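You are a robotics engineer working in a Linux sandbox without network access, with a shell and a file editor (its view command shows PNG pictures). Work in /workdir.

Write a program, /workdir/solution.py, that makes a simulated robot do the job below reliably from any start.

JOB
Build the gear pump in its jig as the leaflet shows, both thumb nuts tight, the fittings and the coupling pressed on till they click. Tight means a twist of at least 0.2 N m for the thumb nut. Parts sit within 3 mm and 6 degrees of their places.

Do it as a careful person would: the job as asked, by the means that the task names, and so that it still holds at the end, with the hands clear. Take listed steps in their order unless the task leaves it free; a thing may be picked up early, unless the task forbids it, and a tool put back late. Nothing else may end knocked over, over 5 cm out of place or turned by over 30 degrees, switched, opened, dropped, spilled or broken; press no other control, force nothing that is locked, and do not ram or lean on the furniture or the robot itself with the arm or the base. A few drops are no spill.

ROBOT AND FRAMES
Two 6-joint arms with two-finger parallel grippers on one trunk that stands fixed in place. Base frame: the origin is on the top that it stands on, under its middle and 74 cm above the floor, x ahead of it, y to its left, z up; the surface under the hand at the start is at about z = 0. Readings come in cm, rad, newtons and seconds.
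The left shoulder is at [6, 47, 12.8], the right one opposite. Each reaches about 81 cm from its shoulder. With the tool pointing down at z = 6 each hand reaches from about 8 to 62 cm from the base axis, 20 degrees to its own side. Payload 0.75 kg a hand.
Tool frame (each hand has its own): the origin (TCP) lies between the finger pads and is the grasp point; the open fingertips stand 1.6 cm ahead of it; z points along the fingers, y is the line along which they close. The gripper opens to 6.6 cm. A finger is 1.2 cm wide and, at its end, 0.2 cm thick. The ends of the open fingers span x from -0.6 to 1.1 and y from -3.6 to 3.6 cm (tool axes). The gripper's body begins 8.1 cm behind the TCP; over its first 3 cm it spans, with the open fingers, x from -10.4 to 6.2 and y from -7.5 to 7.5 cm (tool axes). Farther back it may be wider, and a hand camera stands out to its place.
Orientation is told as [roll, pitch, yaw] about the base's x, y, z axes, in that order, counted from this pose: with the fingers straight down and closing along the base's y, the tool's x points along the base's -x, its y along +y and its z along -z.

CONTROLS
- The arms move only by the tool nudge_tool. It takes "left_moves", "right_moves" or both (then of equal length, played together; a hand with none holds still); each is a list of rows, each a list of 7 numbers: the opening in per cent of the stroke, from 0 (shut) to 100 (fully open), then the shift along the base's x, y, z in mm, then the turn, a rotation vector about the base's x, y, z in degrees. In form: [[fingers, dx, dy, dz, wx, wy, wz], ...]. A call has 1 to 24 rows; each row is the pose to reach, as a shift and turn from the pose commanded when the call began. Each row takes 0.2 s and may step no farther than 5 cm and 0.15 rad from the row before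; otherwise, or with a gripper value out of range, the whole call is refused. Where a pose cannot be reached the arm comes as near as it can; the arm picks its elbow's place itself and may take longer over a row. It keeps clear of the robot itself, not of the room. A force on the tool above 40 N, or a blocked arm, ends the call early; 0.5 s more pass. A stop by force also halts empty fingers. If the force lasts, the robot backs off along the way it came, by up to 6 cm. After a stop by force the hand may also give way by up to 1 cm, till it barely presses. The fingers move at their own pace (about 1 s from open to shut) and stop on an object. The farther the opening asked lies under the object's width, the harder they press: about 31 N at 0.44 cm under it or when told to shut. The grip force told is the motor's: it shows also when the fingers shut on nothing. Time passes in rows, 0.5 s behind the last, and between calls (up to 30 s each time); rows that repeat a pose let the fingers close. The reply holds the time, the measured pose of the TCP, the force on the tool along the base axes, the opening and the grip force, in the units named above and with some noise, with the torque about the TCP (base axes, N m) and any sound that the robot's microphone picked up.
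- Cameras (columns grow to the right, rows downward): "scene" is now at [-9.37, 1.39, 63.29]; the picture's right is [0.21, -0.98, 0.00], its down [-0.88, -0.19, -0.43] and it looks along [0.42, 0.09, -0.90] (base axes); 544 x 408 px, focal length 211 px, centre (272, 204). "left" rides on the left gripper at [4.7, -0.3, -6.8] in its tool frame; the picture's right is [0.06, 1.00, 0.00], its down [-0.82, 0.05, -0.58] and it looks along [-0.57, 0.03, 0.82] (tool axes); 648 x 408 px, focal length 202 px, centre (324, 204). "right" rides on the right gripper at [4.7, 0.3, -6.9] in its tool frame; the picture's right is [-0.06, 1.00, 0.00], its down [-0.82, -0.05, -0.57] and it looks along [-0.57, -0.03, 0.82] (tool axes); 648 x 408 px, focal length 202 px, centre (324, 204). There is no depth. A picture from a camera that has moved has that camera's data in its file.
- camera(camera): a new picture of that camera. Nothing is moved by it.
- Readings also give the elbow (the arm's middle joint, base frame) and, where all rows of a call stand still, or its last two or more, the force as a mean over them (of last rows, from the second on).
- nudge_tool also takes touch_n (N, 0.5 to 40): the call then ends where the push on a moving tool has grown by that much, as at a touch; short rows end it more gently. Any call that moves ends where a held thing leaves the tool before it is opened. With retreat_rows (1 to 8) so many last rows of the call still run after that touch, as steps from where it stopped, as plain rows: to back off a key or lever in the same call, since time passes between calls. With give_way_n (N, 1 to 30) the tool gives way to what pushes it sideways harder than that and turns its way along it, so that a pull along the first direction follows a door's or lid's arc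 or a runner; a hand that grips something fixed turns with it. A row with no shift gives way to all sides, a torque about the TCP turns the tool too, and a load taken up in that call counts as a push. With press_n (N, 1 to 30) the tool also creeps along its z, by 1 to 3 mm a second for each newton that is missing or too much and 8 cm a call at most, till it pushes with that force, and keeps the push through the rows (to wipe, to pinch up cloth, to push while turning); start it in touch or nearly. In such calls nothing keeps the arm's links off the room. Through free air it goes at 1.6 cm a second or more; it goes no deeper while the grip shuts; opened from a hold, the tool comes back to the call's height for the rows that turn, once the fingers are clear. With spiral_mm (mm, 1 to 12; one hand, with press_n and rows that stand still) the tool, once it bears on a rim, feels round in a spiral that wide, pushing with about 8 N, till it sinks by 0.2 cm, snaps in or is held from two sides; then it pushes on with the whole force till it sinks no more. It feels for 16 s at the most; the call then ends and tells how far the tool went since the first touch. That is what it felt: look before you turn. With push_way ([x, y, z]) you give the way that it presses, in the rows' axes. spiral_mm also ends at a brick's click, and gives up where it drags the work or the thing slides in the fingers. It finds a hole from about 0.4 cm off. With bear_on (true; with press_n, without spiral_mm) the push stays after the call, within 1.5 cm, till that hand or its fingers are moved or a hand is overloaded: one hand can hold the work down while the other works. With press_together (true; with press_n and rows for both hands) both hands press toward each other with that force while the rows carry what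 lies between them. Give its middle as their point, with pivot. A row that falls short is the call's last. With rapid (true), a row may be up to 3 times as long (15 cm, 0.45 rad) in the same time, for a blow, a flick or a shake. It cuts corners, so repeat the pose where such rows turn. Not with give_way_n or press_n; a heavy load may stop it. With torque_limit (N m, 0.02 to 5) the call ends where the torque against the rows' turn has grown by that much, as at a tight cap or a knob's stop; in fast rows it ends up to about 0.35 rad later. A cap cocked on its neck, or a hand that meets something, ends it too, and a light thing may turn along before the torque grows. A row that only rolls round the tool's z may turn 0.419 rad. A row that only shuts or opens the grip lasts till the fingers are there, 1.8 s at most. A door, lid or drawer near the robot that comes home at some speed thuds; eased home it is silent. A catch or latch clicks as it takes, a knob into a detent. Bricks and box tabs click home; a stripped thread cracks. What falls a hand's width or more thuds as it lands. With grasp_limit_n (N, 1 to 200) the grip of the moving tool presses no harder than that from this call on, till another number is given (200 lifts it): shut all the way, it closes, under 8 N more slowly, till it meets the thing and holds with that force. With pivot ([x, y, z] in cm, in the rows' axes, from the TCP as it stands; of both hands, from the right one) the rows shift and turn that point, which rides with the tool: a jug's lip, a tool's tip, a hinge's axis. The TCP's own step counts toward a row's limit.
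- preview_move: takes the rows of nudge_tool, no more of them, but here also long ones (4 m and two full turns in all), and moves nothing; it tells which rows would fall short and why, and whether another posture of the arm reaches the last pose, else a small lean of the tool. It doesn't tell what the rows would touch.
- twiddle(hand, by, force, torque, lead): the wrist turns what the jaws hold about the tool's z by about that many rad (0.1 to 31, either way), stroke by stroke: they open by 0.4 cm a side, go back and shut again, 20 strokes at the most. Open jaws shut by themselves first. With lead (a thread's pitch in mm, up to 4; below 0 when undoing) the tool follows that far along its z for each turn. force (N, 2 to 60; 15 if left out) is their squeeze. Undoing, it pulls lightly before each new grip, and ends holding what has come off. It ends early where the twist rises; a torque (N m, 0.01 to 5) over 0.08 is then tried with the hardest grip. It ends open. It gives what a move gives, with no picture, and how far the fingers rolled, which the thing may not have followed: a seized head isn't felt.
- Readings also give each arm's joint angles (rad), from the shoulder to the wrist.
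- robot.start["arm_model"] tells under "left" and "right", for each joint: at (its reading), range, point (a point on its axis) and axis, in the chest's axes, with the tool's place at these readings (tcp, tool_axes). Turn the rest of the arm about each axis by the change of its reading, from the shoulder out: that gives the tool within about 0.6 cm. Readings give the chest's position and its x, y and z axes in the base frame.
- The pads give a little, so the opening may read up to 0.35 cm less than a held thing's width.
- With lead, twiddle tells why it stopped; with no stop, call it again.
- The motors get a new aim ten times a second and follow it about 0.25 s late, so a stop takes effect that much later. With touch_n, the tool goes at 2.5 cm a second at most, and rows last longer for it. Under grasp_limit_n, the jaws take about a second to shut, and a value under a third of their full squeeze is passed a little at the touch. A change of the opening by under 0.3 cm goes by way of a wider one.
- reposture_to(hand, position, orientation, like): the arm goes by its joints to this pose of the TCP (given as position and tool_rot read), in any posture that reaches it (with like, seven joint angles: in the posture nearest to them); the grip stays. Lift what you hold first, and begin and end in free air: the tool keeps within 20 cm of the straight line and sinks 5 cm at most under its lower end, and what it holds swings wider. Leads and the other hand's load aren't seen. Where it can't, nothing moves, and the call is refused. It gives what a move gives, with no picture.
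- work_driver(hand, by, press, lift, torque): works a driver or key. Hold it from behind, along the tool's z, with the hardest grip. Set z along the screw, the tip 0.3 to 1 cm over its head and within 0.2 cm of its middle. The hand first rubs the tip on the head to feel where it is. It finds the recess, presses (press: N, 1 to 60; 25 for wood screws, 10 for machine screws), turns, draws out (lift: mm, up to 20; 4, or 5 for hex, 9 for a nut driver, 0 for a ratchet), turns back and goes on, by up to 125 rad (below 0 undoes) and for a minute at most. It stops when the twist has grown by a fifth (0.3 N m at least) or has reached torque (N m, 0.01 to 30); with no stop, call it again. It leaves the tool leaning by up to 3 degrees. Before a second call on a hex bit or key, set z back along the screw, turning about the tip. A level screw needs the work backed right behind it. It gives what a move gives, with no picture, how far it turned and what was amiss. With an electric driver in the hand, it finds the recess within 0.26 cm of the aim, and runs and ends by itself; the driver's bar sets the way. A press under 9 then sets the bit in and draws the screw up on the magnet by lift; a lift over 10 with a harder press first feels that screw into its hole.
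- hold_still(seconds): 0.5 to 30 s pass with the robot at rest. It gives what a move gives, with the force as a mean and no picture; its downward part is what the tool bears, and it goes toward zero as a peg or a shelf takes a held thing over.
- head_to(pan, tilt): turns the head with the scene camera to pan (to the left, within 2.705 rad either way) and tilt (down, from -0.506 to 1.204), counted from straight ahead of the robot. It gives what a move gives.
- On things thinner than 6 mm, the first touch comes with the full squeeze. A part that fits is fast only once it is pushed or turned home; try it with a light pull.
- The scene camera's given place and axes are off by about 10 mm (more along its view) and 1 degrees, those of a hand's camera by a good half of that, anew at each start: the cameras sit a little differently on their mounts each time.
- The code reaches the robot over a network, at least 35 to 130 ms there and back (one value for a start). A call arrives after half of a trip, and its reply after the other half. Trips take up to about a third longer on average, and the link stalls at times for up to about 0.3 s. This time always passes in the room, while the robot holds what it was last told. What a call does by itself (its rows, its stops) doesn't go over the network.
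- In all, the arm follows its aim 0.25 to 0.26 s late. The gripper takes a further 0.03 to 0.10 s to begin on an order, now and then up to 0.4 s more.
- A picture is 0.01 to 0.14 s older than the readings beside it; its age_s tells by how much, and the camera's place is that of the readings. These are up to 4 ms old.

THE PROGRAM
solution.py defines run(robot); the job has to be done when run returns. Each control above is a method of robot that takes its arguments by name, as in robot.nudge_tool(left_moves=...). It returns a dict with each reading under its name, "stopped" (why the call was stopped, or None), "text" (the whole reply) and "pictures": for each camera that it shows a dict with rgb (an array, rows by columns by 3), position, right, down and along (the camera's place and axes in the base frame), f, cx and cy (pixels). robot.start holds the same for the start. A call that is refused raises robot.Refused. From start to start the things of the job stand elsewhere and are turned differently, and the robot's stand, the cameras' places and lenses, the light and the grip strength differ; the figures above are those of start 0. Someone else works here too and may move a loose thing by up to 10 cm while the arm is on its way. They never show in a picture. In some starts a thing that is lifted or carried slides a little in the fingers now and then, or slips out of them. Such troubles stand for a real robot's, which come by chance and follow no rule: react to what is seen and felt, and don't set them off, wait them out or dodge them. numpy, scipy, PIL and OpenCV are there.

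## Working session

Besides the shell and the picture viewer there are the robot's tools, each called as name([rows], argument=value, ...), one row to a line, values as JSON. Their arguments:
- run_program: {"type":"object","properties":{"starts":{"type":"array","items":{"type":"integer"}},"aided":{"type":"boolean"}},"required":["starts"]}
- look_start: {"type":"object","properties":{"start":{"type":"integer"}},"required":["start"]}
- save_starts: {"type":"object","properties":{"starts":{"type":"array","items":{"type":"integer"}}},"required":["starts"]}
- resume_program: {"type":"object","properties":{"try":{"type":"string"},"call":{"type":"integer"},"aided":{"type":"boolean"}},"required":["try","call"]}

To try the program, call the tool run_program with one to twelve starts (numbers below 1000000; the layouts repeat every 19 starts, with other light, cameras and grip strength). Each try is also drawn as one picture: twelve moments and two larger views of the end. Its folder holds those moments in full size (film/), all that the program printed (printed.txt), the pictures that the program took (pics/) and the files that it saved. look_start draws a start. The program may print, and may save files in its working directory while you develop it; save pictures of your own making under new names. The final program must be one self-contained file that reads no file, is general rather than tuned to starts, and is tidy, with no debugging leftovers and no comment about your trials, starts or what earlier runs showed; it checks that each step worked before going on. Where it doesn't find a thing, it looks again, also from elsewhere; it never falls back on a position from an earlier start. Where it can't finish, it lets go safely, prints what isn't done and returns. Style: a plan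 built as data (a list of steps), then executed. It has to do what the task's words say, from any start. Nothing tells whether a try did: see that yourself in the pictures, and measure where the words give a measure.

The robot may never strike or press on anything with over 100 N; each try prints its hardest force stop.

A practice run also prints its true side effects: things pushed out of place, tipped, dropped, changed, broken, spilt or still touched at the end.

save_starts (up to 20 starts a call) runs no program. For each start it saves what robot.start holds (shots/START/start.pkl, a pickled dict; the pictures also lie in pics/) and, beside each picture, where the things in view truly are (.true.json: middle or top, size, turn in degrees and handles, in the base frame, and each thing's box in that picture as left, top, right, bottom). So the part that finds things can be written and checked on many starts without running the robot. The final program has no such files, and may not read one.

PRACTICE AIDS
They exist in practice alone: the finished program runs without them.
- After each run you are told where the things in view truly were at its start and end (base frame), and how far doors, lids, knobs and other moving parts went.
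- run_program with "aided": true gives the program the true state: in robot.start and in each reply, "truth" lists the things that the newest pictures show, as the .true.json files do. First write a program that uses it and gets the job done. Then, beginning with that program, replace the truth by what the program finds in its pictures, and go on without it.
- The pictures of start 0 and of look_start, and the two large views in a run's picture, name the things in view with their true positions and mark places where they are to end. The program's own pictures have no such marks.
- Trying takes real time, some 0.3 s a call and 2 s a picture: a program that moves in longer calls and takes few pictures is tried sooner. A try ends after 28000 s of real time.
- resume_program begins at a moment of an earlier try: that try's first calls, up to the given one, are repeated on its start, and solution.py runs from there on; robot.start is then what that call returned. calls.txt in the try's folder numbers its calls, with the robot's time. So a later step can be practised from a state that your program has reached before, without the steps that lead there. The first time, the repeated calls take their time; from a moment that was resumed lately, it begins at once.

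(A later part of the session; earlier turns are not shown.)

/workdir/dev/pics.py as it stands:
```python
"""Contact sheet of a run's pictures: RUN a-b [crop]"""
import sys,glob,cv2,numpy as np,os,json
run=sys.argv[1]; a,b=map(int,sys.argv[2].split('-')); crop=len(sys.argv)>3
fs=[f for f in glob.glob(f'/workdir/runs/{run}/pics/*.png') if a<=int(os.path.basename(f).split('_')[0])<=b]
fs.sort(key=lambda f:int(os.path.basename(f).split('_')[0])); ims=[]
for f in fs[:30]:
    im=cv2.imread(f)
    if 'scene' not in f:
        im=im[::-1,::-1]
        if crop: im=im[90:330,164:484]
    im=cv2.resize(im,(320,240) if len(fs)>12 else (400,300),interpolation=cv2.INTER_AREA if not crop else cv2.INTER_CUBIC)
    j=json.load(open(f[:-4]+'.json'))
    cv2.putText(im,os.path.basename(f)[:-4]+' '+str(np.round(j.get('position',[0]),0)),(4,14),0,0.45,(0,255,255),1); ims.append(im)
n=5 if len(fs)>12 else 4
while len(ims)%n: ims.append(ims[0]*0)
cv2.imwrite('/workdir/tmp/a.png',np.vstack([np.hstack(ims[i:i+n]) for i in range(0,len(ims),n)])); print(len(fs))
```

```bash
cd /workdir && wc -l dev/src/*.py && cat dev/src/h_job.py
```

```text
   239 dev/src/a_geometry.py
   283 dev/src/b_vision.py
   228 dev/src/c_parts.py
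   247 dev/src/d_arm.py
   164 dev/src/e_bench.py
   309 dev/src/f_finding.py
   232 dev/src/g_handling.py
   298 dev/src/h_job.py
  2000 total


# ---------------------------------------------------------------- the job

FINGERTIPS = 1.9    # how far they stand ahead of the TCP when they hold something
LEAD = 0.0175       # how far a thumb nut sinks for each rad
SWEEP = 2.8         # how far the tool rolls either way
TIGHT = 0.2         # N m
TURNING = 60        # a nut that is not tight after so many rad is not on its thread
ATTEMPTS = 10
DITHER = np.array([(0, 0, 0), (0, 0, 0), (0.12, 0, 0), (-0.06, 0.1, 0), (-0.06, -0.1, 0)])


@dataclass
class Step:
    """Fit a part of this kind. Heights are those of its underside, in the jig's frame."""
    kind: Kind
    place: tuple
    seat: float         # where it ends
    entry: float        # where its close fit begins
    clear: float        # above which it meets nothing
    finish: str = "rest"

    @property
    def stop(self):
        """How far the part is lowered before it is finished."""
        return self.entry if self.finish == "screw" else self.seat


class Builder(Handler):
    fast = False        # whether the present step's part has clicked or got tight
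    turned = 0.0        # how far it has been screwed on

    def fitted(self, kind):
        return [thing for thing in self.things if thing.fitted and thing.kind is kind]

    def sight_jig(self, view, arm, step):
        """Where the jig lies as the arm reckons at this moment. The cover has play, so it guides only what sits in it."""
        shape = Shape().join(JIG, pose())
        for thing in self.things:
            if thing.fitted:
                shape.join(thing.kind.shape, inv(self.jig) @ thing.pose, edges=thing.kind is COVER and step.place not in STUDS)
        if self.fitted(HOUSING):
            shape.edges = shape.edges[(shape.edges[:, 2] < PLATE_TOP + 0.1) | (shape.edges[:, 2] > COVER_TOP - 0.1)]
        others = [(thing.kind.shape, thing.pose) for thing in self.things if not thing.fitted]
        others += [(arm.load.kind.shape, arm.tool @ arm.load.pose)] if arm.load else []
        found = fit([view], shape, self.jig, spread(0.1, 0.005), others=others)
        return found.pose if found.support > 0.4 else self.jig

    def place_of(self, step, height):
        """The pose of the step's part at that height over its place."""
        turn = 0.0
        if step.kind is IDLER_GEAR:
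            turn = TOOTH / 2 - heading(inv(self.jig) @ self.fitted(DRIVE_GEAR)[0].pose)
        return self.jig @ pose((*step.place, height), turn * Z)

    def line_up(self, arm, step, near, dither):
        """Look at the held part's place. Returns the tool's pose for its stop."""
        view, thing = arm.look(), arm.load
        shift = self.sight_jig(view, arm, step) @ inv(self.jig)
        if step.kind is IDLER_GEAR:
            mate = self.fitted(DRIVE_GEAR)[0]
            found = fit([view], mate.kind.shape, shift @ mate.pose, spread(0.05, (0.01, 0.01, 0.03)), others=[(thing.kind.shape, arm.tool @ thing.pose)])
            mate.pose = inv(shift) @ found.pose
        return pose(dither) @ tool_for(thing.kind, thing.pose, shift @ self.place_of(step, step.stop), near)

    def sink(self, arm, target):
        """Lower a part that has entered its place. True if it, or the fingertips beyond it, get down to the target."""
        foot = origin(arm.load.pose)
        depth = origin((arm.tool - target) @ pose(foot))[2]
        return arm.lower(pose(-(depth + 0.15) * Z) @ arm.tool, foot) < 0.7 + max(FINGERTIPS - foot[2], 0)

    def start_thread(self, arm, target):
        """Give a nut that rests squarely on its stud a first stroke under a light push. If it strays, it is turned back."""
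        nut, start = arm.load, arm.joints[5]

        def stray():
            return norm(origin((arm.tool - target) @ nut.pose)[:2])
        if stray() > 0.15:
            return False
        press = arm.bend(4, NUT.pinch)
        arm.shove(press)
        arm.roll(SWEEP, 0.14, torque_limit=TIGHT)
        caught = stray() < 0.38
        if caught:
            nut.pose = inv(arm.tool) @ target @ nut.pose
        else:
            arm.roll(max(start - 0.3, -SWEEP), 0.14)
        arm.shove(-press)
        return caught

    def insert(self, arm, step, near):
        """Bring the held part to its place and lower it to its stop."""
        thing, entry, clear = arm.load, step.entry - step.stop, step.clear - step.stop
        kind, goal, screw = thing.kind, self.place_of(step, step.stop), step.finish == "screw"
        for tries, dither in enumerate(DITHER * (not screw)):
            seen, slid = self.gauge(arm, self.reach_up(arm, tool_for(kind, thing.pose, goal, near), clear + 2.5, clear + 1.6), 1.6 if tries else 0.35)
            if not seen:
                raise Trouble(f"the {kind.name} is not held as it should be")
            target = tool_for(kind, thing.pose, goal, near)
            if slid and (np.pi - tilt(target) > kind.steepest + 0.05 or self.strain(arm, target[None], kind.width + 0.8, kind.width, self.obstacles())[0] > 25):
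                raise Trouble(f"the {kind.name} has slid too far in the fingers")
            self.travel(arm, self.reach_up(arm, target, clear + 2.5, clear + 1.6))
            arm.line(pose((clear + 1.2) * Z) @ target, 0.8)
            target, foot = self.line_up(arm, step, near, dither), origin(thing.pose)
            if clear > entry:
                arm.lower(pose((clear + 0.4) * Z) @ target, foot)
                arm.settle(target, foot, 0.07)
            arm.lower(pose((entry + 0.5) * Z) @ target, foot)
            target, foot = self.line_up(arm, step, near, dither), origin(thing.pose)
            arm.settle(target, foot)
            left = arm.lower(pose((entry - 0.45) * Z) @ target, foot, 0.33)
            if left < 0.9 and self.start_thread(arm, target) if screw else left < 0.2 and self.sink(arm, target):
                return
            arm.line(pose(1.0 * Z) @ arm.tool, 0.5)
            self.lift(arm)
        raise Trouble(f"the {kind.name} does not go in")

    def tighten(self, arm):
        """Turn on by small steps. True once the nut has borne a twist well over the one asked for."""
        twists = []
        while len(twists) < 16 and arm.joints[5] < JOINT_HIGH[5] - 0.04 and arm.grips(NUT):
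            arm.shove(np.r_[np.zeros(5), 0.03])
            twists.append(arm.reply[arm.side + "_ft_torque"][2])
            if sum(twist > 1.55 * TIGHT for twist in twists) > 2:
                return True
        return False

    def regrip(self, arm, nut):
        """Open the hand, roll it back and shut it squarely on the nut again."""
        def astride():
            return pose(origin(nut.pose) + NUT.grip * Z, Z * heading(arm.tool @ DOWN)) @ DOWN @ pose(-NUT.pinch)
        arm.set_opening(NUT.width + 1.1)
        miss = gap(astride(), arm.tool)
        if miss[2] < -0.7 or norm(miss[:2]) > 0.4:
            self.rise(arm, 1.6 - miss[2])
        arm.roll(-SWEEP, 0.4, rapid=True)
        nut.pose, nut.doubt = pose(origin(nut.pose)), spread((0.15, 0.15, 0.05), 0.005)
        self.measure(arm.look(), nut)
        arm.settle(astride(), NUT.pinch, 0.2, 2)
        if arm.lower(pose(0.1 * Z) @ astride(), NUT.pinch, 0.5, 1.3) < 0.5:
            arm.settle(astride(), NUT.pinch, 0.1, 2)
            arm.set_opening(0)
        if not arm.grips(NUT):
            raise Trouble("the fingers did not get back onto the thumb nut")

    def screw_on(self, arm, step):
        """Turn the nut that stands on its stud, stroke by stroke. True once it is tight."""
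        nut, limit, stiff = self.unload(arm), self.turned + TURNING, False
        while self.turned < limit:
            start = arm.joints[5]
            tight = not arm.roll(SWEEP, 0.14, torque_limit=TIGHT) and self.tighten(arm)
            turn = max(arm.joints[5] - start, 1)
            self.turned += turn
            nut.pose[2, 3] = max(nut.pose[2, 3] - LEAD * turn, step.seat)
            if tight and (stiff or self.turned > 0.6 * (step.entry - step.seat) / LEAD):
                return True
            stiff = tight
            self.regrip(arm, nut)
        return False

    def press_home(self, arm):
        """Press ever harder on the held part. True once it clicks."""
        def clicked():
            return "snap" in arm.heard or "click" in arm.heard
        bend, count = arm.bend(4, origin(arm.load.pose)), 0
        while count < (2 if clicked() else 7):
            count += 1
            if not arm.shove(bend):
                return clicked()
        arm.shove(-count * bend)
        return clicked()

    def offset(self, thing, step):
        """How far the thing is beside the step's seat, and how far above it."""
        miss, corners = inv(self.place_of(step, step.seat)) @ thing.pose, thing.kind.shape.corners
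        aside = norm(carry(miss, thing.kind.middle[None])[0, :2]) + max(tilt(miss) - 0.08, 0) * 3
        return aside, (carry(miss, corners) - corners)[:, 2].max()

    def accept(self, thing, step):
        """Count the thing as fitted if it sits in the step's seat."""
        aside, above = self.offset(thing, step)
        thing.fitted = max(aside, above) < 0.6 if self.fast else aside < 0.3 and above < 0.35 and step.finish == "rest"
        if thing.fitted:
            seat = self.place_of(step, step.seat)
            thing.pose = seat @ about(Z, heading(inv(seat) @ thing.pose) if thing.kind.turns == 12 else 0.0)
        return thing.fitted

    def check(self, arm, thing, step):
        """See that the part that was let go sits in its place."""
        view, seat = arm.look(), self.place_of(step, step.seat)
        shift = self.sight_jig(view, arm, step) @ inv(self.jig)
        seat = shift @ seat @ about(Z, heading(inv(seat) @ thing.pose) if thing.kind.turns == 12 else 0.0)
        seated, left = (recognise([view], thing.kind, T, thing.doubt, self.obstacles(thing)) for T in (seat, thing.pose))
        found = left if left.merit > seated.merit + 0.1 else seated
        thing.pose = inv(shift) @ found.pose
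        if found.merit < 0.45 or not self.accept(thing, step):
            raise Lost(thing, "is not seen in its seat")

    def part_for(self, step):
        loose = [thing for thing in self.things if thing.kind is step.kind and not thing.fitted]
        seat = origin(self.place_of(step, step.seat))
        return min(loose, key=lambda thing: norm(origin(thing.pose) - seat)) if loose else self.search(step.kind)

    def attempt(self, step):
        """Take the step's part one stage further. True once it is fitted."""
        thing, goal = self.part_for(step), self.place_of(step, step.stop)
        if self.accept(thing, step):
            return True
        aside, above = self.offset(thing, step)
        threaded = step.finish == "screw" and aside < 1 and above < 0.35 + 0.9 * (self.turned < TURNING)
        hold = self.best_hold(thing, thing.pose, goal, self.arms, step.kind.steepest) if threaded else self.next_hold(thing, goal)
        hold = self.grasp(thing, hold, step.kind.steepest if hold.goal is goal else 1.0)
        arm = hold.arm
        if not threaded:
            arm.heard, self.turned = "", 0.0
            self.lift(arm)
            if hold.goal is not goal:
                self.set_down(arm, hold.goal, hold.put)
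                return False
            self.insert(arm, step, hold.put)
        try:
            self.fast = self.screw_on(arm, step) if step.finish == "screw" else step.finish == "press" and self.press_home(arm)
        finally:
            self.let_go(arm, thing)
        self.check(arm, thing, step)
        return True

    def recover(self, step, trouble):
        """Empty the hands, and find the thing again that was lost."""
        if isinstance(trouble, Lost):
            thing = trouble.thing
            for arm in self.arms:
                if arm.load is thing:
                    self.let_go(arm, thing)
            self.things = [other for other in self.things if other is not thing]
            last = origin(thing.pose @ pose(thing.kind.middle))
            self.letdowns.append((thing.kind, last))
            self.search(thing.kind, last, [self.place_of(step, step.seat), thing.pose])
        for arm in self.arms:
            if arm.load:
                self.put_aside(arm)

    def carry_out(self, step):
        """Fit the step's part, whatever goes amiss on the way."""
        self.fast, self.turned, self.setbacks, trouble = False, 0.0, 0, None
        self.headroom = step.clear + 1.2 - step.stop
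        for _ in range(ATTEMPTS):
            try:
                if trouble:
                    self.recover(step, trouble)
                trouble = None
                if self.attempt(step):
                    return
            except (Trouble, ValueError, self.robot.Refused) as error:
                print(f"Fitting the {step.kind.name}: {error}.")
                trouble, self.setbacks = error, self.setbacks + 1
        raise Missing(f"the {step.kind.name} could not be fitted")

    def stand_down(self):
        """Put down what is held and take both hands away."""
        for arm in self.arms:
            if arm.load:
                with suppress(Trouble, self.robot.Refused):
                    self.put_aside(arm)
            with suppress(Trouble, self.robot.Refused):
                if arm.load:
                    self.let_go(arm, arm.load)
                self.park(arm)


PLAN = [
    Step(AXLE, IDLER_HOLE, seat=1.8, entry=BASE_TOP, clear=BASE_TOP),
    *(Step(DOWEL, hole, seat=1.8, entry=BASE_TOP, clear=BASE_TOP) for hole in DOWEL_HOLES),
    Step(DRIVE_GEAR, DRIVE_HOLE, seat=1.9, entry=BASE_TOP, clear=BASE_TOP),
    Step(IDLER_GEAR, IDLER_HOLE, seat=BASE_TOP, entry=4.4, clear=5.6),
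    Step(HOUSING, (0, 0), seat=BASE_TOP, entry=5.4, clear=8.1),
    Step(COVER, (0, 0), seat=HOUSING_TOP, entry=5.6, clear=8.1),
    *(Step(WASHER, stud, seat=COVER_TOP, entry=STUD_TOP, clear=STUD_TOP) for stud in STUDS),
    Step(BUSH, DRIVE_HOLE, seat=4.7, entry=COVER_TOP, clear=8.1),
    *(Step(NUT, stud, seat=6.0, entry=STUD_TOP, clear=STUD_TOP, finish="screw") for stud in STUDS),
    Step(INLET, INLET_PORT, seat=4.8, entry=COVER_TOP, clear=COVER_TOP, finish="press"),
    Step(OUTLET, OUTLET_PORT, seat=4.8, entry=COVER_TOP, clear=COVER_TOP, finish="press"),
    Step(COUPLING, DRIVE_HOLE, seat=6.9, entry=8.1, clear=8.1, finish="press"),
]


def run(robot):
    builder, done = Builder(robot), 0
    try:
        builder.survey()
        for step in PLAN:
            builder.carry_out(step)
            done += 1
        print("The pump is built.")
    except Exception as error:
        print(f"Stopped: {error}. Not fitted: {', '.join(step.kind.name for step in PLAN[done:])}.")
    builder.stand_down()
```

```bash
cd /workdir && cat dev/src/g_handling.py
```

```text
# ---------------------------------------------------------------- picking and placing

OVERHEAD = 9.2      # a load that is carried this high clears the pump
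SLIDES = lattice((-3.2, 3.2), (-7.5, 7.5), [-8.1])     # the robot keeps these corners of the gripper far from its shoulder
RELAY = 9.0         # the strain that makes it worth putting a thing down on the way


@dataclass
class Hold:
    """A way to take a thing from where it is to where it is to be."""
    arm: Arm
    take: np.ndarray    # the tool's pose at either end
    put: np.ndarray
    start: np.ndarray   # the thing's pose at either end
    goal: np.ndarray
    strain: float


def tool_for(kind, held, goal, near):
    """The tool's pose, turned much as near is, at which a thing held so is at goal."""
    if kind.round:
        now = near @ held
        return moved(now, np.r_[origin(goal) - origin(now), np.cross(now[:3, 2], goal[:3, 2])]) @ inv(held)
    poses = goal @ kind.spins @ inv(held)
    return poses[np.argmin(norm(gap(near, poses)[:, 3:]))]


def top_over(thing, tool):
    """How far the top of a thing stands above the point where that tool pinches."""
    return carry(thing.pose, thing.kind.shape.corners)[:, 2].max() - carry(tool, thing.kind.pinch[None])[0, 2]


class Handler(Finder):
    setbacks = 0        # with each of them, other ways to turn the hand are favoured
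    headroom = 0.0      # how far above its place on the pump the present part is lined up

    def strain(self, arm, poses, opening, width, obstacles, headroom=0.0):
        """How awkward each of these poses of the tool is; infinite where it cannot be had."""
        joints = arm.joints_for(poses)
        room = np.minimum(arm.room(joints), arm.room(arm.joints_for(pose(3.5 * Z) @ poses)) + 0.05)
        good = (room > 0.04) & (poses[..., 2, 2] < -0.5)
        points, shut = hand_points(min(opening, STROKE)), hand_points(width)
        points = np.r_[points, shut[shut[:, 2] > 0]]
        clear = np.minimum(clearance(poses[good], points, obstacles, 1.2), carry(poses[good], points[points[:, 2] < 0])[..., 2].min(-1))
        clear = np.minimum(clear, clearance(inv(poses[good]), spikes(obstacles), [(fingers(min(opening, STROKE)), pose())], 1.2) + 0.3)
        berth = norm((carry(poses[good], SLIDES) - arm.shoulder)[..., :2]).min(-1)
        stretch = np.maximum(0.44 - arm.joints_for(pose(headroom * Z) @ poses[good])[:, 2], 0)
        strains = np.full(good.shape, np.inf)
        strains[good] = (3 * (1.2 - clear) ** 2 + 60 * np.maximum(0.2 - clear, 0) + 6 * np.maximum(0.3 - room[good], 0)
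                         + 60 * stretch + 2 * np.maximum(12 - berth, 0) ** 2 + joints[good][:, 3] ** 2 + 0.05 * np.abs(joints[good][:, 5])
                         + 0.5 * min(self.setbacks, 2) * (1 + np.cos(2 * joints[good][:, 5] + 2.4 * self.setbacks)))
        return strains

    def best_hold(self, thing, start, goal, arms, steepest):
        """The least awkward way to take the thing from start to goal, leaning no more than steepest there."""
        kind, obstacles, holds = thing.kind, self.obstacles(thing), []
        fallen = tilt(start) > 0.3 and kind.turns > 2
        grips, bearings, leans = lattice([kind.grip, kind.height / 2][:1 + fallen], kind.bearings, np.radians(np.arange(-180, 180, 7.5))).T
        grasps = along(Z, grips) @ about(Z, bearings) @ about(Y, leans) @ DOWN @ pose(-kind.pinch)
        extras = fallen * (kind.grip - grips + min(self.setbacks, 2) * (1 + np.cos(5 * leans + 4 * grips + 2.4 * self.setbacks)))
        ends = [T @ kind.spins @ grasps[:, None] for T in (start, goal)]
        leans = [np.pi - tilt(poses) for poses in ends]
        fair = (leans[0].min(1) < (max(kind.steepest, 0.41) if tilt(start) < 0.1 and tilt(goal) < 0.1 else 1)) & (leans[1].min(1) < steepest)
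        shies, headrooms = along(Z, [0, max(0.5 - kind.grip, 0)]), (0, self.headroom * (goal[2, 3] > 1.5))
        for arm in arms:
            strains = [self.strain(arm, shy @ poses[fair], kind.width + gape, kind.width, obstacles, headroom)
                       + lean[fair] + 3 * lean[fair] ** 2 + 30 * poses[fair][..., 2, 1] ** 2
                       for poses, shy, gape, lean, headroom in zip(ends, shies, (1.8, 0.8), leans, headrooms)]
            totals = strains[0].min(1) + strains[1].min(1) + extras[fair]
            if np.isfinite(totals).any():
                best = np.argmin(totals)
                take, put = (poses[fair][best, np.argmin(strain[best])] for poses, strain in zip(ends, strains))
                holds.append(Hold(arm, take, put, start, goal, totals[best]))
        return min(holds, key=lambda hold: hold.strain, default=Hold(None, start, goal, start, goal, np.inf))

    def free_spots(self, thing, near):
        """A few places on the bench with room for a hand, where both arms come."""
        spots = lattice(np.arange(12, 44, 2), np.arange(-24, 25, 2), [0])
        size = thing.kind.radius
        room = clearance(pose(spots), np.array([[0, 0, 0.3], [0, 0, 2]]), self.obstacles(thing), size + 5) - size
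        reach = np.max([norm((spots - arm.shoulder)[:, :2]) for arm in self.arms], 0)
        merit, chosen = room - 0.4 * np.maximum(reach - 54, 0) - 0.02 * norm(spots - near), []
        for _ in range(3):
            chosen.append(spots[np.argmax(merit)])
            merit[norm(spots - chosen[-1]) < 5] = -np.inf
        return chosen

    def next_hold(self, thing, goal):
        """The hold that takes the thing to goal, or else to a place from which that is easier."""
        kind = thing.kind
        starts = [thing.pose] + [thing.pose @ kind.flip] * int(kind.flips and tilt(thing.pose) > 1.3)
        options = [(hold.strain, hold) for hold in (self.best_hold(thing, start, goal, self.arms, kind.steepest) for start in starts)]
        if min(strain for strain, _ in options) > RELAY:
            yaws = about(Z, np.arange(4) * np.pi / 2)
            stances = np.r_[yaws[:4 if kind.turns == 1 else 1], yaws[:4 * (tilt(thing.pose) > 0.6 and kind.turns > 2)] @ kind.lying]
            for T in (pose(self.free_spots(thing, origin(thing.pose)))[:, None] @ stances).reshape(-1, 4, 4):
                if tilt(T) < 0.1:
                    onward = self.best_hold(thing, T, goal, self.arms, kind.steepest).strain
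                else:
                    onward = self.best_hold(thing, T, pose(origin(T) * [1, 1, 0]), self.arms, 1.0).strain + RELAY + 3
                firsts = [self.best_hold(thing, start, T, self.arms, 1.0) for start in starts]
                options += [(first.strain + RELAY - 2 + onward, first) for first in firsts]
        least, best = min(options, key=lambda option: option[0])
        if least > 80:
            raise Lost(thing, "lies where no hand can take it")
        return best

    def reach_up(self, arm, T, *rises):
        """Joints for T raised by the first of these heights that the arm can reach."""
        joints = arm.joints_for(along(Z, rises) @ T)
        return joints[np.argmax(arm.room(joints) > 0)]

    def rise(self, arm, height):
        """Go straight up, as far as the arm can."""
        arm.line(arm.tool_at(self.reach_up(arm, arm.tool, *np.linspace(height, 0.2, 8))), 0.9)

    def lift(self, arm):
        """Raise the arm's load off its footing; from the pump, above all that stands there."""
        corners = carry(inv(self.jig) @ arm.tool @ arm.load.pose, arm.load.kind.shape.corners)
        on_pump = (np.abs(corners.mean(0)[:2]) < (3.5, 7.5)).all()
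        self.rise(arm, max(OVERHEAD - corners[:, 2].min(), 1) if on_pump else 2.5)

    def first_look(self, arm, thing, take, over):
        """Look at the thing from above the grasp, and from another side than the grasp itself will."""
        shifts = lattice((-3.5, -2, 0), (-2.5, 0, 2.5), (-4, -2.5, -1))
        poses = pose(over * Z) @ take @ pose(shifts)
        joints, middle = arm.joints_for(poses), carry(thing.pose, thing.kind.middle[None])[0]
        rows = View(arm.lens, pose()).project(carry(inv(poses @ arm.mount), middle[None]))[:, 0, 1]
        parallax = norm(unit(origin(poses @ arm.mount) - middle) - unit(origin(take @ arm.mount) - middle))
        merit = (parallax - 0.03 * shifts[:, 2] - 0.02 * np.maximum(65 - rows, 0) - 9 * (arm.room(joints) < 0)
                 - 0.06 * np.abs(shifts[:, 1]) + clearance(poses, hand_points(STROKE)[::2], self.obstacles(), 2))
        self.travel(arm, joints[np.argmax(merit)])
        return arm.look()

    def grasp(self, thing, hold, steepest):
        """Look at the thing and close the fingers on it. Returns the hold as it came out."""
        kind, arm, thing.pose = thing.kind, self.take_turn(hold.arm), hold.start
        over = top_over(thing, hold.take) + 1.3
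        arm.grip = min(100 * (kind.width + 1.8) / STROKE, 100)
        self.measure(self.first_look(arm, thing, hold.take, over), thing)
        hold, before = self.best_hold(thing, thing.pose, hold.goal, [arm], steepest), thing.pose
        if hold.strain > 70:
            raise Trouble(f"the {arm.side} hand cannot take the {kind.name} as it lies")
        self.travel(arm, self.reach_up(arm, hold.take, over + 1.5, over + 0.5))
        arm.line(pose(over * Z) @ hold.take)
        self.measure(arm.look(), thing)
        take = tool_for(kind, inv(hold.take) @ before, thing.pose, hold.take)
        take[2, 3] += max(0.06 - carry(take, hand_points(kind.width))[:, 2].min(), 0)
        arm.line(pose(0.7 * Z) @ take, 0.8)
        arm.settle(take, kind.pinch, 0.1, 2)
        if arm.lower(take, kind.pinch) < 0.4:
            arm.set_opening(0)
        if not arm.grips(kind):
            self.withdraw(arm, kind.width + 1.8, over)
            raise Lost(thing, "was missed by the fingers")
        held = inv(arm.tool) @ thing.pose
        held[1, 3] -= carry(held, kind.grip * Z[None])[0, 1]
        thing.pose, thing.doubt = held, turned(thing.doubt, inv(arm.tool)) + spread((0.04, 0.03, 0.04), (0.01, 0.015, 0.02))
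        self.things.remove(thing)
        arm.load = thing
        return hold

    def gauge(self, arm, joints, play=0.35):
        """Look at the load on the way to above these joint values.

        Tells whether it was made out, and whether it has slid down or turned (by up to play) in the fingers.
        """
        thing, kind, views = arm.load, arm.load.kind.bare(), []
        tool, pinch = arm.tool_at(joints), pose(kind.pinch)
        height = OVERHEAD + tool[2, 3] - carry(tool @ thing.pose, kind.shape.corners)[:, 2].min()
        for nearer in (8, 4, 0):
            self.travel(arm, self.raised(arm, joints, height, nearer))
            views.append(arm.look())
            views[-1].camera, views[-1].blockers = arm.mount, [(fingers(arm.opening), pose())]
        firm, guesses = recognise(views, kind, thing.pose, thing.doubt + spread((0.04, 0.01, 0.04), (0.003, 0.01, 0.005))), []
        drops = np.arange(-0.6, 1.5, 0.04)
        for angle in np.arange(-play, play, 0.05):
            T = pinch @ about(Y, angle) @ inv(pinch) @ thing.pose
            poses = along(-tool[2, :3] * [1, 0, 1], drops) @ T
            scores = joint_likeness(views, kind, T, 1.0)(poses) - 0.1 * abs(angle) - 0.03 * np.abs(drops)
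            guesses.append((scores.max(), poses[np.argmax(scores)]))
        slid = best_of(recognise(views, kind, T, thing.doubt + pivoted(spread((0.02, 0.01, 0.06), (0.003, 0.025, 0.005)), T, origin(inv(T) @ pinch)))
                       for _, T in sorted(guesses, key=lambda guess: -guess[0])[:2])
        found = slid if slid.merit > firm.merit + 0.13 else firm
        thing.pose, thing.doubt = found.pose, found.covariance
        return found.merit > 0.28, found is slid

    def withdraw(self, arm, opening, rise):
        arm.set_opening(opening)
        self.rise(arm, rise)

    def unload(self, arm):
        """Count the arm's load as standing where it is."""
        thing, arm.load = arm.load, None
        thing.pose, thing.doubt = arm.tool @ thing.pose, spread(0.12, 0.02)
        self.things.append(thing)
        return thing

    def let_go(self, arm, thing):
        if arm.load:
            self.unload(arm)
        self.withdraw(arm, thing.kind.width + 0.8, top_over(thing, arm.tool) + 2)

    def set_down(self, arm, goal, near):
        """Put the arm's load on the bench, with the tool turned much as near is."""
        thing = arm.load
        seen, _ = self.gauge(arm, self.reach_up(arm, tool_for(thing.kind, thing.pose, goal, near), 3, 2))
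        put = tool_for(thing.kind, thing.pose, goal, near)
        self.travel(arm, self.reach_up(arm, put, 3, 2))
        arm.line(pose(1.0 * Z) @ put, 0.8)
        arm.settle(put, origin(thing.pose), 0.2)
        for push in (0.25, 0.8):
            if arm.lower(pose(-0.6 * Z) @ put, origin(thing.pose), 0.35, push) < 0.85:
                break
        resting = put @ thing.pose
        self.let_go(arm, thing)
        thing.pose, thing.doubt = resting, spread((0.25, 0.25, 0.1), 0.02)
        if not seen:
            raise Lost(thing, "was put down without being made out")

    def put_aside(self, arm):
        """Put the arm's load on a free part of the bench."""
        self.lift(arm)
        self.gauge(arm, arm.joints, 1.6)
        thing, kind, foot = arm.load, arm.load.kind, origin(arm.tool @ arm.load.pose)
        stances = about(Z, np.arange(16) * np.pi / 8)[:, None] @ np.array([pose(), kind.lying][:1 + (kind.turns > 2)])
        goals = (pose(self.free_spots(thing, foot))[:, None] @ stances.reshape(-1, 4, 4)).reshape(-1, 4, 4)
        tools = goals @ inv(thing.pose)
        best = np.argmin(self.strain(arm, tools, kind.width + 0.8, kind.width, self.obstacles()) + 5 * tilt(goals))
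        self.set_down(arm, goals[best], tools[best])
```

```bash
cd /workdir && ./py dev/pics.py 041_start102 124-222 crop
```

```text
21
```

View /workdir/tmp/a.png

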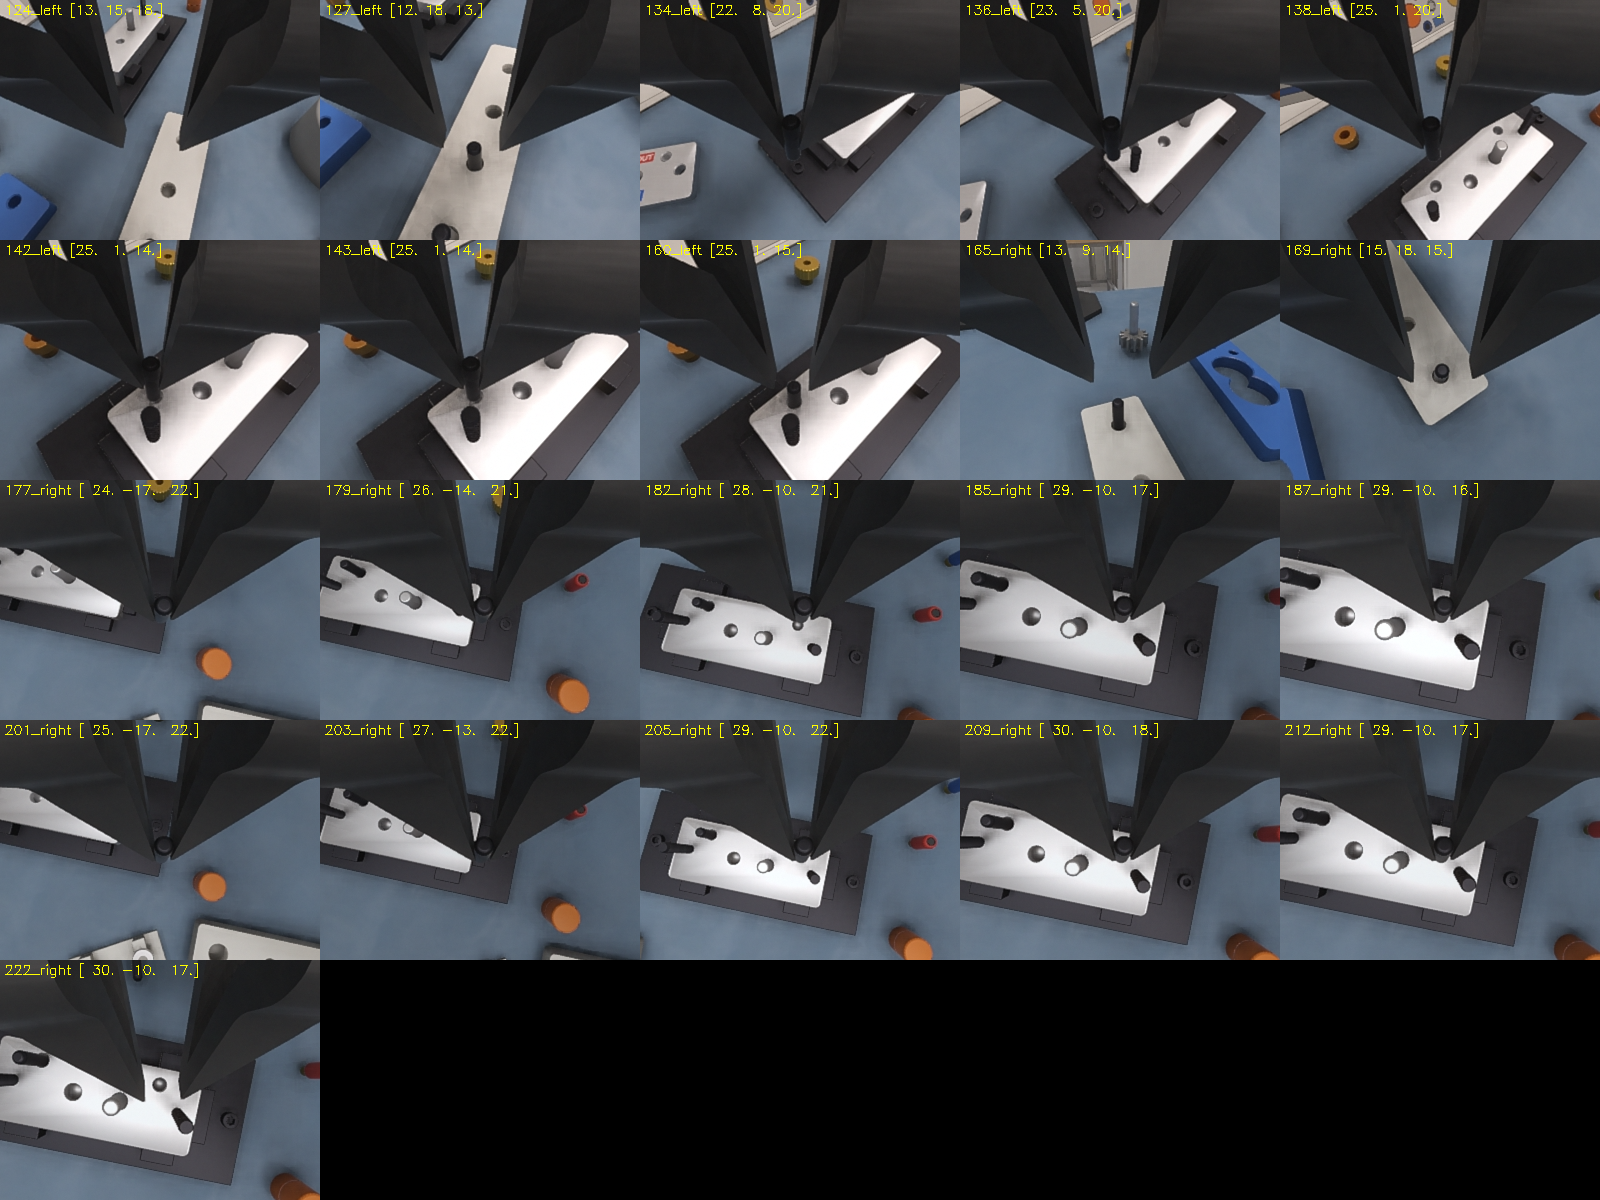

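```bash
cd /workdir && cat dev/src/d_arm.py dev/src/e_bench.py
```

```text
# ---------------------------------------------------------------- an arm

JOINT_LOW = np.array([-2.9, -1.2, 0.28, -2.0, 0.35, -2.95])
JOINT_HIGH = np.array([2.9, 1.35, 2.75, 2.0, 2.14, 2.95])
STIFFNESS = np.array([290, 290, 400, 40, 40, 40])    # N m per rad
ERROR_SPREAD = np.r_[[0.04] * 6, [0.25] * 3, [0.01] * 3, [0.08] * 3, [0.006] * 3]
STROKE = 6.6


class Arm:
    """One arm with its gripper and camera.

    Joint values are: heading, upper arm, elbow, forearm roll, wrist pitch, tool roll, as read.
    `errors` (joint zeros, shoulder pose, tool pose) turn these into the true pose of the tool.
    """

    def __init__(self, robot, side):
        self.robot, self.side = robot, side
        model = robot.start["arm_model"][side]
        points = np.array(model["point"] + [model["tcp"]])[[1, 3, 5, 7]]
        self.shoulder = points[0] + robot.start["chest position"]
        self.links = norm(np.diff(points, axis=0))
        self.errors, self.offsets = np.zeros(18), [np.zeros(6)]
        self.grip, self.load, self.heard = 100.0, None, ""
        self.rising = True      # whether the shoulder last moved upward
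        self.take(robot.start)
        self.lose_aim()
        self.lens = robot.start["pictures"][side]
        self.told_mount = inv(self.told) @ camera_pose(self.lens)
        self.mount, self.mat = self.told_mount, View(self.lens, camera_pose(self.lens)).mat()

    def chain(self, q):
        a, b, c, d, e, f = np.moveaxis(q, -1, 0)
        upper, fore, hand = (along(Z, length) for length in self.links)
        return (pose(self.shoulder) @ about(Z, a) @ about(Y, b) @ upper @ about(Y, c) @ fore
                @ about(Z, d) @ about(Y, e) @ about(Z, f) @ hand)

    def unchain(self, T):
        upper, fore, hand = self.links
        wrist = origin(T) - hand * T[..., :3, 2] - self.shoulder
        a = np.arctan2(wrist[..., 1], wrist[..., 0])
        c = np.arccos(np.clip((norm(wrist) ** 2 - upper ** 2 - fore ** 2) / (2 * upper * fore), -1, 1))
        b = np.arctan2(norm(wrist[..., :2]), wrist[..., 2]) - np.arctan2(fore * np.sin(c), upper + fore * np.cos(c))
        M = about(Y, -b - c) @ about(Z, -a) @ T
        return np.stack([a, b, c, np.arctan2(M[..., 1, 2], M[..., 0, 2]), tilt(M), np.arctan2(M[..., 2, 1], -M[..., 2, 0])], -1)

    def footing(self, errors):
        return pose(self.shoulder + errors[6:9], errors[9:12]) @ pose(-self.shoulder)

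    def tool_at(self, q, errors=None):
        errors = self.errors if errors is None else errors
        return self.footing(errors) @ self.chain(q + errors[:6]) @ pose(errors[12:15], errors[15:])

    def joints_for(self, T):
        errors = self.errors
        return self.unchain(inv(self.footing(errors)) @ T @ inv(pose(errors[12:15], errors[15:]))) - errors[:6]

    def room(self, q):
        """How far the joints stay from their limits; below 0 where the arm cannot go."""
        room = np.minimum(q - JOINT_LOW, JOINT_HIGH - q).min(-1)
        return np.minimum(room, q[..., 2] + self.errors[2] - 0.2)

    def friction(self, q):
        """How far each joint's aim leads it before it moves; the shoulder's grows with the reach."""
        reach = self.links[0] * np.sin(q[1]) + self.links[1] * np.sin(q[1] + q[2])
        return np.array([2.5, np.interp(reach, (16, 38, 56), (9, 18, 21)), 5, 2.5, 3.5, 3]) * 1e-3

    @property
    def tool(self):
        return self.tool_at(self.joints)

    def take(self, reply):
        T = pose(reply[self.side + "_position"])
        T[:3, :3] = Rotation.from_euler("xyz", reply[self.side + "_tool_rot"]).as_matrix()
        self.told = T @ DOWN
        self.joints = self.unchain(self.told @ moved(pose(), np.median(self.offsets, 0)))
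        self.opening = reply[self.side + "_gripper_width"]
        self.heard += str(reply.get("heard") or "")
        self.reply = reply

    def lose_aim(self):
        self.aim, self.ways, self.aim_known = self.joints, np.zeros(6), False

    def fix_aim(self):
        """In free air, command the pose that is read, so that the aim of the joints is known again."""
        if not self.aim_known:
            self.lose_aim()
            position, orientation = (list(self.reply[self.side + key]) for key in ("_position", "_tool_rot"))
            with suppress(self.robot.Refused):
                self.take(self.robot.reposture_to(hand=self.side, position=position, orientation=orientation))
                self.aim_known = True

    def send(self, aims, **options):
        """Aim the joints at these values in turn. False if the move is cut short."""
        rows = gap(self.chain(self.aim), self.chain(aims))
        rows = [[float(self.grip), *(10 * row[:3]).tolist(), *np.degrees(row[3:]).tolist()] for row in rows]
        shoulder = self.joints[1]
        self.take(self.robot.nudge_tool(**{self.side + "_moves": rows}, **options))
        self.rising = self.joints[1] - shoulder < (0.0015 if self.rising else -0.0015)
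        self.aim, whole = aims[-1], not self.reply["stopped"] and not any("out of reach" in key for key in self.reply)
        if not whole:
            self.lose_aim()
        if self.load and self.grip == 0 and self.opening < max(self.load.kind.width - 0.7, 0.35):
            raise Lost(self.load, "has left the fingers")
        return whole

    def follow(self, path, **options):
        """Go through these joint values, leading each joint by its friction. False if cut short."""
        ways, mark, aims = self.ways, self.joints, [self.aim]
        lead = self.aim - mark - ways * self.friction(mark)
        for q in path:
            going = np.abs(q - mark) > 0.0008
            ways, mark = np.where(going, np.sign(q - mark), ways), np.where(going, q, mark)
            aim = q + lead + ways * self.friction(q)
            step = gap(self.chain(aims[-1]), self.chain(aim))
            aims += list(np.linspace(aims[-1], aim, int(max(norm(step[:3]) / 4.6, norm(step[3:]) / 0.14)) + 2)[1:])
        self.ways = ways
        return all(self.send(np.array(aims[first:first + 24]), **options) for first in range(1, len(aims), 24))

    def swing(self, *goals):
        """Go by the joints through these values, easing into the last."""
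        path, start = [], self.joints
        for goal in goals:
            poses = self.chain(np.linspace(start, goal, 9))
            steps = gap(poses[:-1], poses[1:])
            count = int(8 * max(norm(steps[:, :3]).max() / 4.2, norm(steps[:, 3:]).max() / 0.13)) + 1
            path += list(np.linspace(start, goal, count + 1)[1:])
            start = goal
        last = path[-2] if len(path) > 1 else self.joints
        return self.follow(path[:-1] + [last + share * (start - last) for share in (0.65, 0.9, 1)])

    def line(self, goal, pace=1.5, **options):
        """Go straight to this true pose, by at most pace per row."""
        start = self.tool
        change = gap(start, goal)
        count = int(max(norm(change[:3]) / pace, norm(change[3:]) / 0.1)) + 1
        shares = np.r_[np.arange(1, count), count - 0.3, count] / count
        return self.follow(self.joints_for(moved(start, np.outer(shares, change))), **options)

    def trim(self, goal, point, within, drop=0.0):
        """Bring a point of the tool over where goal has it, and down by drop, by the joints that can be trusted with it."""
        spot, scale = pose(point), 1 / np.array([within, within, 0.1 if drop else 0.3, 0.015, 0.015, 0.012])
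        here, choices = self.tool @ spot, lattice(*[(0, 1)] * 6)[1:]
        wanted = (gap(here, goal @ spot) * [1, 1, 0, 1, 1, 1] - np.r_[drop * Z, 0, 0, 0]) * scale
        slopes = (gap(here, self.tool_at(self.joints + 1e-4 * np.eye(6)) @ spot) / 1e-4 * scale).T
        steps = np.linalg.pinv(slopes * choices[:, None]) @ wanted
        steps /= np.maximum(np.abs(steps).max(1, keepdims=True) / 0.15, 1)
        ways = np.where((np.arange(6) == 1) & (drop > 0), 1, self.ways)
        doubt = choices * (0.001 + 0.4 * self.friction(self.joints) * np.abs(np.sign(steps) - ways))
        misses = gap(here, self.tool_at(self.joints + steps) @ spot) * scale - wanted
        cost = (misses ** 2).sum(1) + doubt ** 2 @ (slopes ** 2).sum(0)
        shares = (0.35, 0.7, 0.92, 1) if drop > 0.35 else (0.7, 1)
        return self.follow(self.joints + np.outer(shares, steps[np.argmin(cost)]))

    def settle(self, goal, point, within=0.05, tries=3):
        """Trim till a point of the tool is over where goal has it. Returns its miss."""
        for attempt in range(tries + 1):
            miss = gap(self.tool @ pose(point), goal @ pose(point))
            if attempt == tries or max(norm(miss[:2]) / within, norm(miss[3:]) / 0.016) < 1:
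                return miss
            self.trim(goal, point, within)

    def lower(self, goal, point, stride=0.7, push=0.55):
        """Go down to goal in steps, or till the aim is that far beyond what holds the tool up.

        A shoulder that turns back may stick for longer. Returns how far above goal the point stays.
        """
        def height():
            return gap(goal @ pose(point), self.tool @ pose(point))[2]
        lead, ways, owed, left, rising = self.aim - self.joints, self.ways, 0.0, height(), self.rising
        for _ in range(24):
            rising = rising and self.rising
            if left < 0.08 or owed > push + 0.8 * rising:
                break
            step = 0.3 if owed else min(left, stride)
            going = self.trim(self.tool if owed else goal, point, 0.05, step)
            progress, left = left - height(), height()
            if not going:
                return left
            owed += step - progress
            if progress > 0.5 * step or rising > self.rising:
                lead, ways, owed = self.aim - self.joints, self.ways, 0.0
        if owed:
            self.ways = ways
            self.shove(self.joints + lead - self.aim)
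        return left

    def roll(self, angle, pace, **options):
        """Turn the last joint alone to that angle, by at most pace per row. False if cut short.

        A stop takes the lead off all joints, so it is given back lest the arm sag.
        """
        others, ways = self.aim[:5], np.r_[self.ways[:5], np.sign(angle - self.aim[5])]
        aims = np.linspace(self.aim, np.r_[others, angle], int(abs(angle - self.aim[5]) / pace) + 2)[1:]
        whole = all(self.send(aims[first:first + 24], **options) for first in range(0, len(aims), 24))
        if not whole:
            self.shove(np.r_[others - self.aim[:5], 0])
        self.ways = ways
        return whole

    def shove(self, change):
        """Move the aim by this change of the joints, whether or not the arm can follow."""
        return self.send(self.aim + np.outer((0.5, 1), change))

    def bend(self, force, point):
        """How far the aim must lead the joints for a point of the tool to press down with that force."""
        heights = origin(self.tool_at(self.joints + 1e-4 * np.eye(7, 6)) @ pose(point))[:, 2]
        return -force * (heights[:6] - heights[6]) / 1e-2 / STIFFNESS

    def set_opening(self, width):
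        self.grip = float(np.clip(100 * width / STROKE, 0, 100))
        self.shove(np.zeros(6))

    def grips(self, kind):
        return abs(self.opening - kind.width + 0.15) < 0.35

    def look(self):
        picture = self.robot.camera(camera=self.side)["pictures"][self.side]
        told = camera_pose(picture) @ inv(self.told_mount)
        self.offsets.append(gap(pose(), inv(self.told) @ told))
        self.joints = self.unchain(told)
        view = View(picture, pose(), [(fingers(self.opening), pose())], self.mat)
        view.joints = self.joints
        return self.place(view)

    def place(self, view):
        """Give one of this arm's views its pose, by what is now known of the arm's errors."""
        tool = self.tool_at(view.joints)
        view.camera, view.blockers = tool @ self.mount, [(shape, tool) for shape, _ in view.blockers]
        return view

    def field(self):
        """The camera's view in the tool frame, past the open fingers."""
        return View(self.lens, self.mount, [(fingers(STROKE), pose())])

    def find_mount(self, pictures):
        """Learn where the camera truly sits from pictures of the open fingers."""
        views, shape = [View(picture, self.told_mount) for picture in pictures], fingers(STROKE)
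        shape.solids, across = [], np.arange(-1.4, 1.41, 0.1)
        poses = pose(lattice(across, across, np.arange(-2.6, 2.61, 0.2)) @ self.told_mount[:3, :3].T)
        for width, count in ((6, 300), (2.5, 1)):
            poses = poses[np.argsort(-sum(contrast(view, shape, pose(), width, 400)(poses) for view in views))[:count]]
        covariance = spread((0.5, 0.5, 0.9), 0.007, self.told_mount) / len(views)
        found = fit(views, shape, pose(), covariance, poses[0], (6, 4, 3, 2, 1.5))
        self.mount = inv(found.pose) @ self.told_mount


# ---------------------------------------------------------------- the bench

class Bench:
    """The robot's arms and what it knows of the things before it."""

    def __init__(self, robot):
        self.robot = robot
        self.arms = [Arm(robot, side) for side in ("left", "right")]
        self.furniture = [(MAST, pose())] + [(ARM_FOOT, pose(arm.shoulder * [1, 1, 0])) for arm in self.arms]
        self.random = np.random.default_rng(0)
        self.jig = pose()
        self.sightings = []
        self.letdowns = []      # the kinds and places of things that were not to be had where they seemed to be
        self.things = []        # all that stands or lies about; what an arm holds is its load

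    def obstacles(self, but=None):
        return self.furniture + [(JIG, self.jig)] + [(thing.kind.shape, thing.pose) for thing in self.things if thing is not but]

    # ------------------------------------------------------------ getting about

    def raised(self, arm, q, height, nearer=0):
        """Joints that hold the tool as q does but that high, and nearer to the shoulder by that much or as need be."""
        T = arm.tool_at(q)
        inward = unit((arm.shoulder - origin(T)) * [1, 1, 0])
        poses = pose(Z * max(0, height - T[2, 3]) + np.outer(nearer + np.arange(14), inward)) @ T
        options = arm.joints_for(poses)
        good = (arm.room(options) > 0) & (np.abs(options[:, 5] - q[5]) < 1)
        return options[np.argmax(good)] if good.any() else q

    def travel(self, arm, goal):
        """Go to these joint values by the shortest of a few routes that keeps clear of everything."""
        arm.fix_aim()
        points = hand_points(max(arm.opening, arm.grip * STROKE / 100))[::2]
        points = np.r_[points, carry(arm.load.pose, arm.load.kind.shape.corners)] if arm.load else points
        obstacles, start = self.obstacles(), arm.joints

        def leeway(joints):
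            poses = arm.tool_at(joints)
            return np.minimum(clearance(poses, points, obstacles), carry(poses, points)[..., 2].min(-1))

        routes = [[goal]]
        for height in (12, 16, 21):
            up, over = self.raised(arm, start, height), self.raised(arm, goal, height)
            middle = (up + over) / 2
            inner = arm.joints_for(pose(np.r_[24, arm.shoulder[1] * 0.4, height + 3]) @ DOWN)
            routes += [[up, goal], [over, goal], [up, over, goal], [up, np.r_[inner[:5], middle[5]], over, goal]]
        ends, merits = leeway(np.array([start, goal])), []
        for route in routes:
            stops = [start, *route]
            joints = np.concatenate([np.linspace(a, b, 3 + int(25 * np.abs(b - a).max())) for a, b in zip(stops, stops[1:])])
            way = origin(arm.tool_at(joints))
            wanted = np.minimum(ends[0] + 0.3 * norm(way - way[0]), ends[1] + 0.3 * norm(way - way[-1])) - 0.2
            merits.append((leeway(joints) - np.minimum(wanted, 3)).min())
            if merits[-1] >= 0:
                break
        if not arm.swing(*routes[np.argmax(merits)]):
            raise Trouble(f"the {arm.side} arm was stopped on its way")

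    def park(self, arm):
        goal = arm.joints_for(pose((33, arm.shoulder[1], 25)) @ DOWN)
        if np.abs(goal - arm.joints)[:5].max() > 0.15:
            self.travel(arm, np.r_[goal[:5], np.clip(arm.joints[5], -1.6, 1.6)])

    def take_turn(self, arm):
        for other in self.arms:
            if other is not arm:
                self.park(other)
        return arm

    def vantages(self, arm, places, marks=None, room=4.5):
        """Joints that hold the open hand at these places, turned at random, with room about it and the marks in sight."""
        leans, yaws = self.random.uniform(-0.4, 0.4, places.shape) * [1, 1, 0], self.random.uniform(-np.pi, np.pi, len(places))
        poses = pose(places, leans) @ about(Z, yaws) @ DOWN
        joints = arm.joints_for(poses)
        keep = (arm.room(joints) > 0.05) & (np.abs(joints[:, 3]) < 0.7)
        if marks is not None:
            seen = arm.field().sees(carry(inv(poses), marks).reshape(-1, 3))
            keep &= seen.reshape(len(poses), -1).mean(1) > 0.9
        keep[keep] = clearance(poses[keep], hand_points(STROKE)[::2], self.obstacles(), room + 0.5) > room
        return joints[keep]

    def look_from(self, arm, joints):
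        self.take_turn(arm).grip = 100.0
        self.travel(arm, joints)
        return arm.look()

    # ------------------------------------------------------------ calibration

    def jig_misses(self, arm, joints, seen, values):
        """How far the jig, seen from the camera at these joints, lies from where the values have it."""
        return gap(pose((*values[18:20], 0), Z * values[20]), arm.tool_at(joints, values[:18]) @ arm.mount @ seen)

    def jig_slopes(self, arm, joints, seen):
        values = np.r_[arm.errors, self.jig[:2, 3], heading(self.jig)]
        misses = self.jig_misses(arm, joints, seen, values)
        slopes = [self.jig_misses(arm, joints, seen, values + 1e-5 * step) - misses for step in np.eye(21)]
        return misses, np.stack(slopes, -1) / 1e-5

    def learn(self, arm, view, found):
        """Add a sighting of the jig."""
        blur = spread(0.05, 0.002)
        weight = inv(np.eye(6) + found.information @ blur) @ found.information
        self.sightings.append((arm, view.joints, inv(view.camera) @ found.pose, weight))
        self.reckon()

    def reckon(self):
        """Work out both arms' errors and the jig's place from all sightings."""
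        prior = np.r_[ERROR_SPREAD, ERROR_SPREAD, 3, 3, 0.3] ** -2.0
        for wary in (False, False, True):
            normal = np.diag(prior)
            pull = -prior * np.r_[self.arms[0].errors, self.arms[1].errors, 0, 0, 0]
            for index, each in enumerate(self.arms):
                own = [sighting[1:] for sighting in self.sightings if sighting[0] is each]
                if own:
                    joints, seen, weights = map(np.array, zip(*own))
                    misses, slopes = self.jig_slopes(each, joints, seen)
                    weights = weights / (1 + np.einsum("ni,nij,nj->n", misses, weights, misses) / 30)[:, None, None] ** wary
                    columns = np.r_[18 * index + np.arange(18), 36, 37, 38]
                    normal[np.ix_(columns, columns)] += np.einsum("nia,nij,njb->ab", slopes, weights, slopes, optimize=True)
                    pull[columns] -= np.einsum("nia,nij,nj->a", slopes, weights, misses)
            change = np.linalg.solve(normal, pull)
            for index, each in enumerate(self.arms):
                each.errors = each.errors + change[18 * index:18 * index + 18]
            self.jig = moved(self.jig, np.r_[change[36:38], 0, 0, 0, change[38]])
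        self.covariance = inv(normal)

    def doubt(self, arm):
        """The covariance of this arm's errors and of the jig's place."""
        if not self.sightings:
            return np.diag(np.r_[ERROR_SPREAD, 1.5, 1.5, 0.05] ** 2)
        columns = np.r_[18 * self.arms.index(arm) + np.arange(18), 36, 37, 38]
        return self.covariance[np.ix_(columns, columns)]

    def calibrate(self, arm, looks=7):
        """Look at the jig from the places that tell most about the arm's errors. Returns the views."""
        arm.find_mount([arm.lens])
        shifts = self.random.uniform((-24, -30, 13), (10, 30, 22), (2500, 3))
        marks = carry(self.jig, lattice((-4, 0, 4), (-9, -3, 3, 9), [1.5]))
        joints, views = self.vantages(self.take_turn(arm), origin(self.jig) + shifts[norm(shifts) < 30], marks), []
        blur, done = spread(0.08, 0.004), 0
        for _ in range(min(2 * looks, len(joints))):
            poses = arm.tool_at(joints)
            slopes = self.jig_slopes(arm, joints, inv(poses @ arm.mount) @ self.jig)[1]
            gain = np.linalg.slogdet(slopes @ self.doubt(arm) @ np.swapaxes(slopes, 1, 2) + blur)[1]
            gain -= 0.25 * np.abs(joints - arm.joints).max(1)
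            if not done:
                gain = -norm((origin(poses @ arm.mount) - origin(self.jig))[:, :2])
            choice = np.argmax(gain)
            view, joints = self.look_from(arm, joints[choice]), np.delete(joints, choice, 0)
            slopes = self.jig_slopes(arm, view.joints, inv(view.camera) @ self.jig)[1]
            covariance = slopes @ self.doubt(arm) @ slopes.T + 2 * blur
            start = climb(contrast(view, JIG, self.jig, 6 if not done else 3), self.jig, covariance, count=400 if done else 1500)
            found = fit([view], JIG, self.jig, 4 * covariance, start, (6, 4, 3, 2, 1.5))
            if found.support > 0.55 and found.count > 100:
                self.learn(arm, view, found)
                views.append(view)
                done += 1
            if done == looks:
                arm.find_mount([arm.lens] + [view.picture for view in views])
                self.reckon()
                return views
        raise Trouble(f"the {arm.side} camera could not make out the jig")
```

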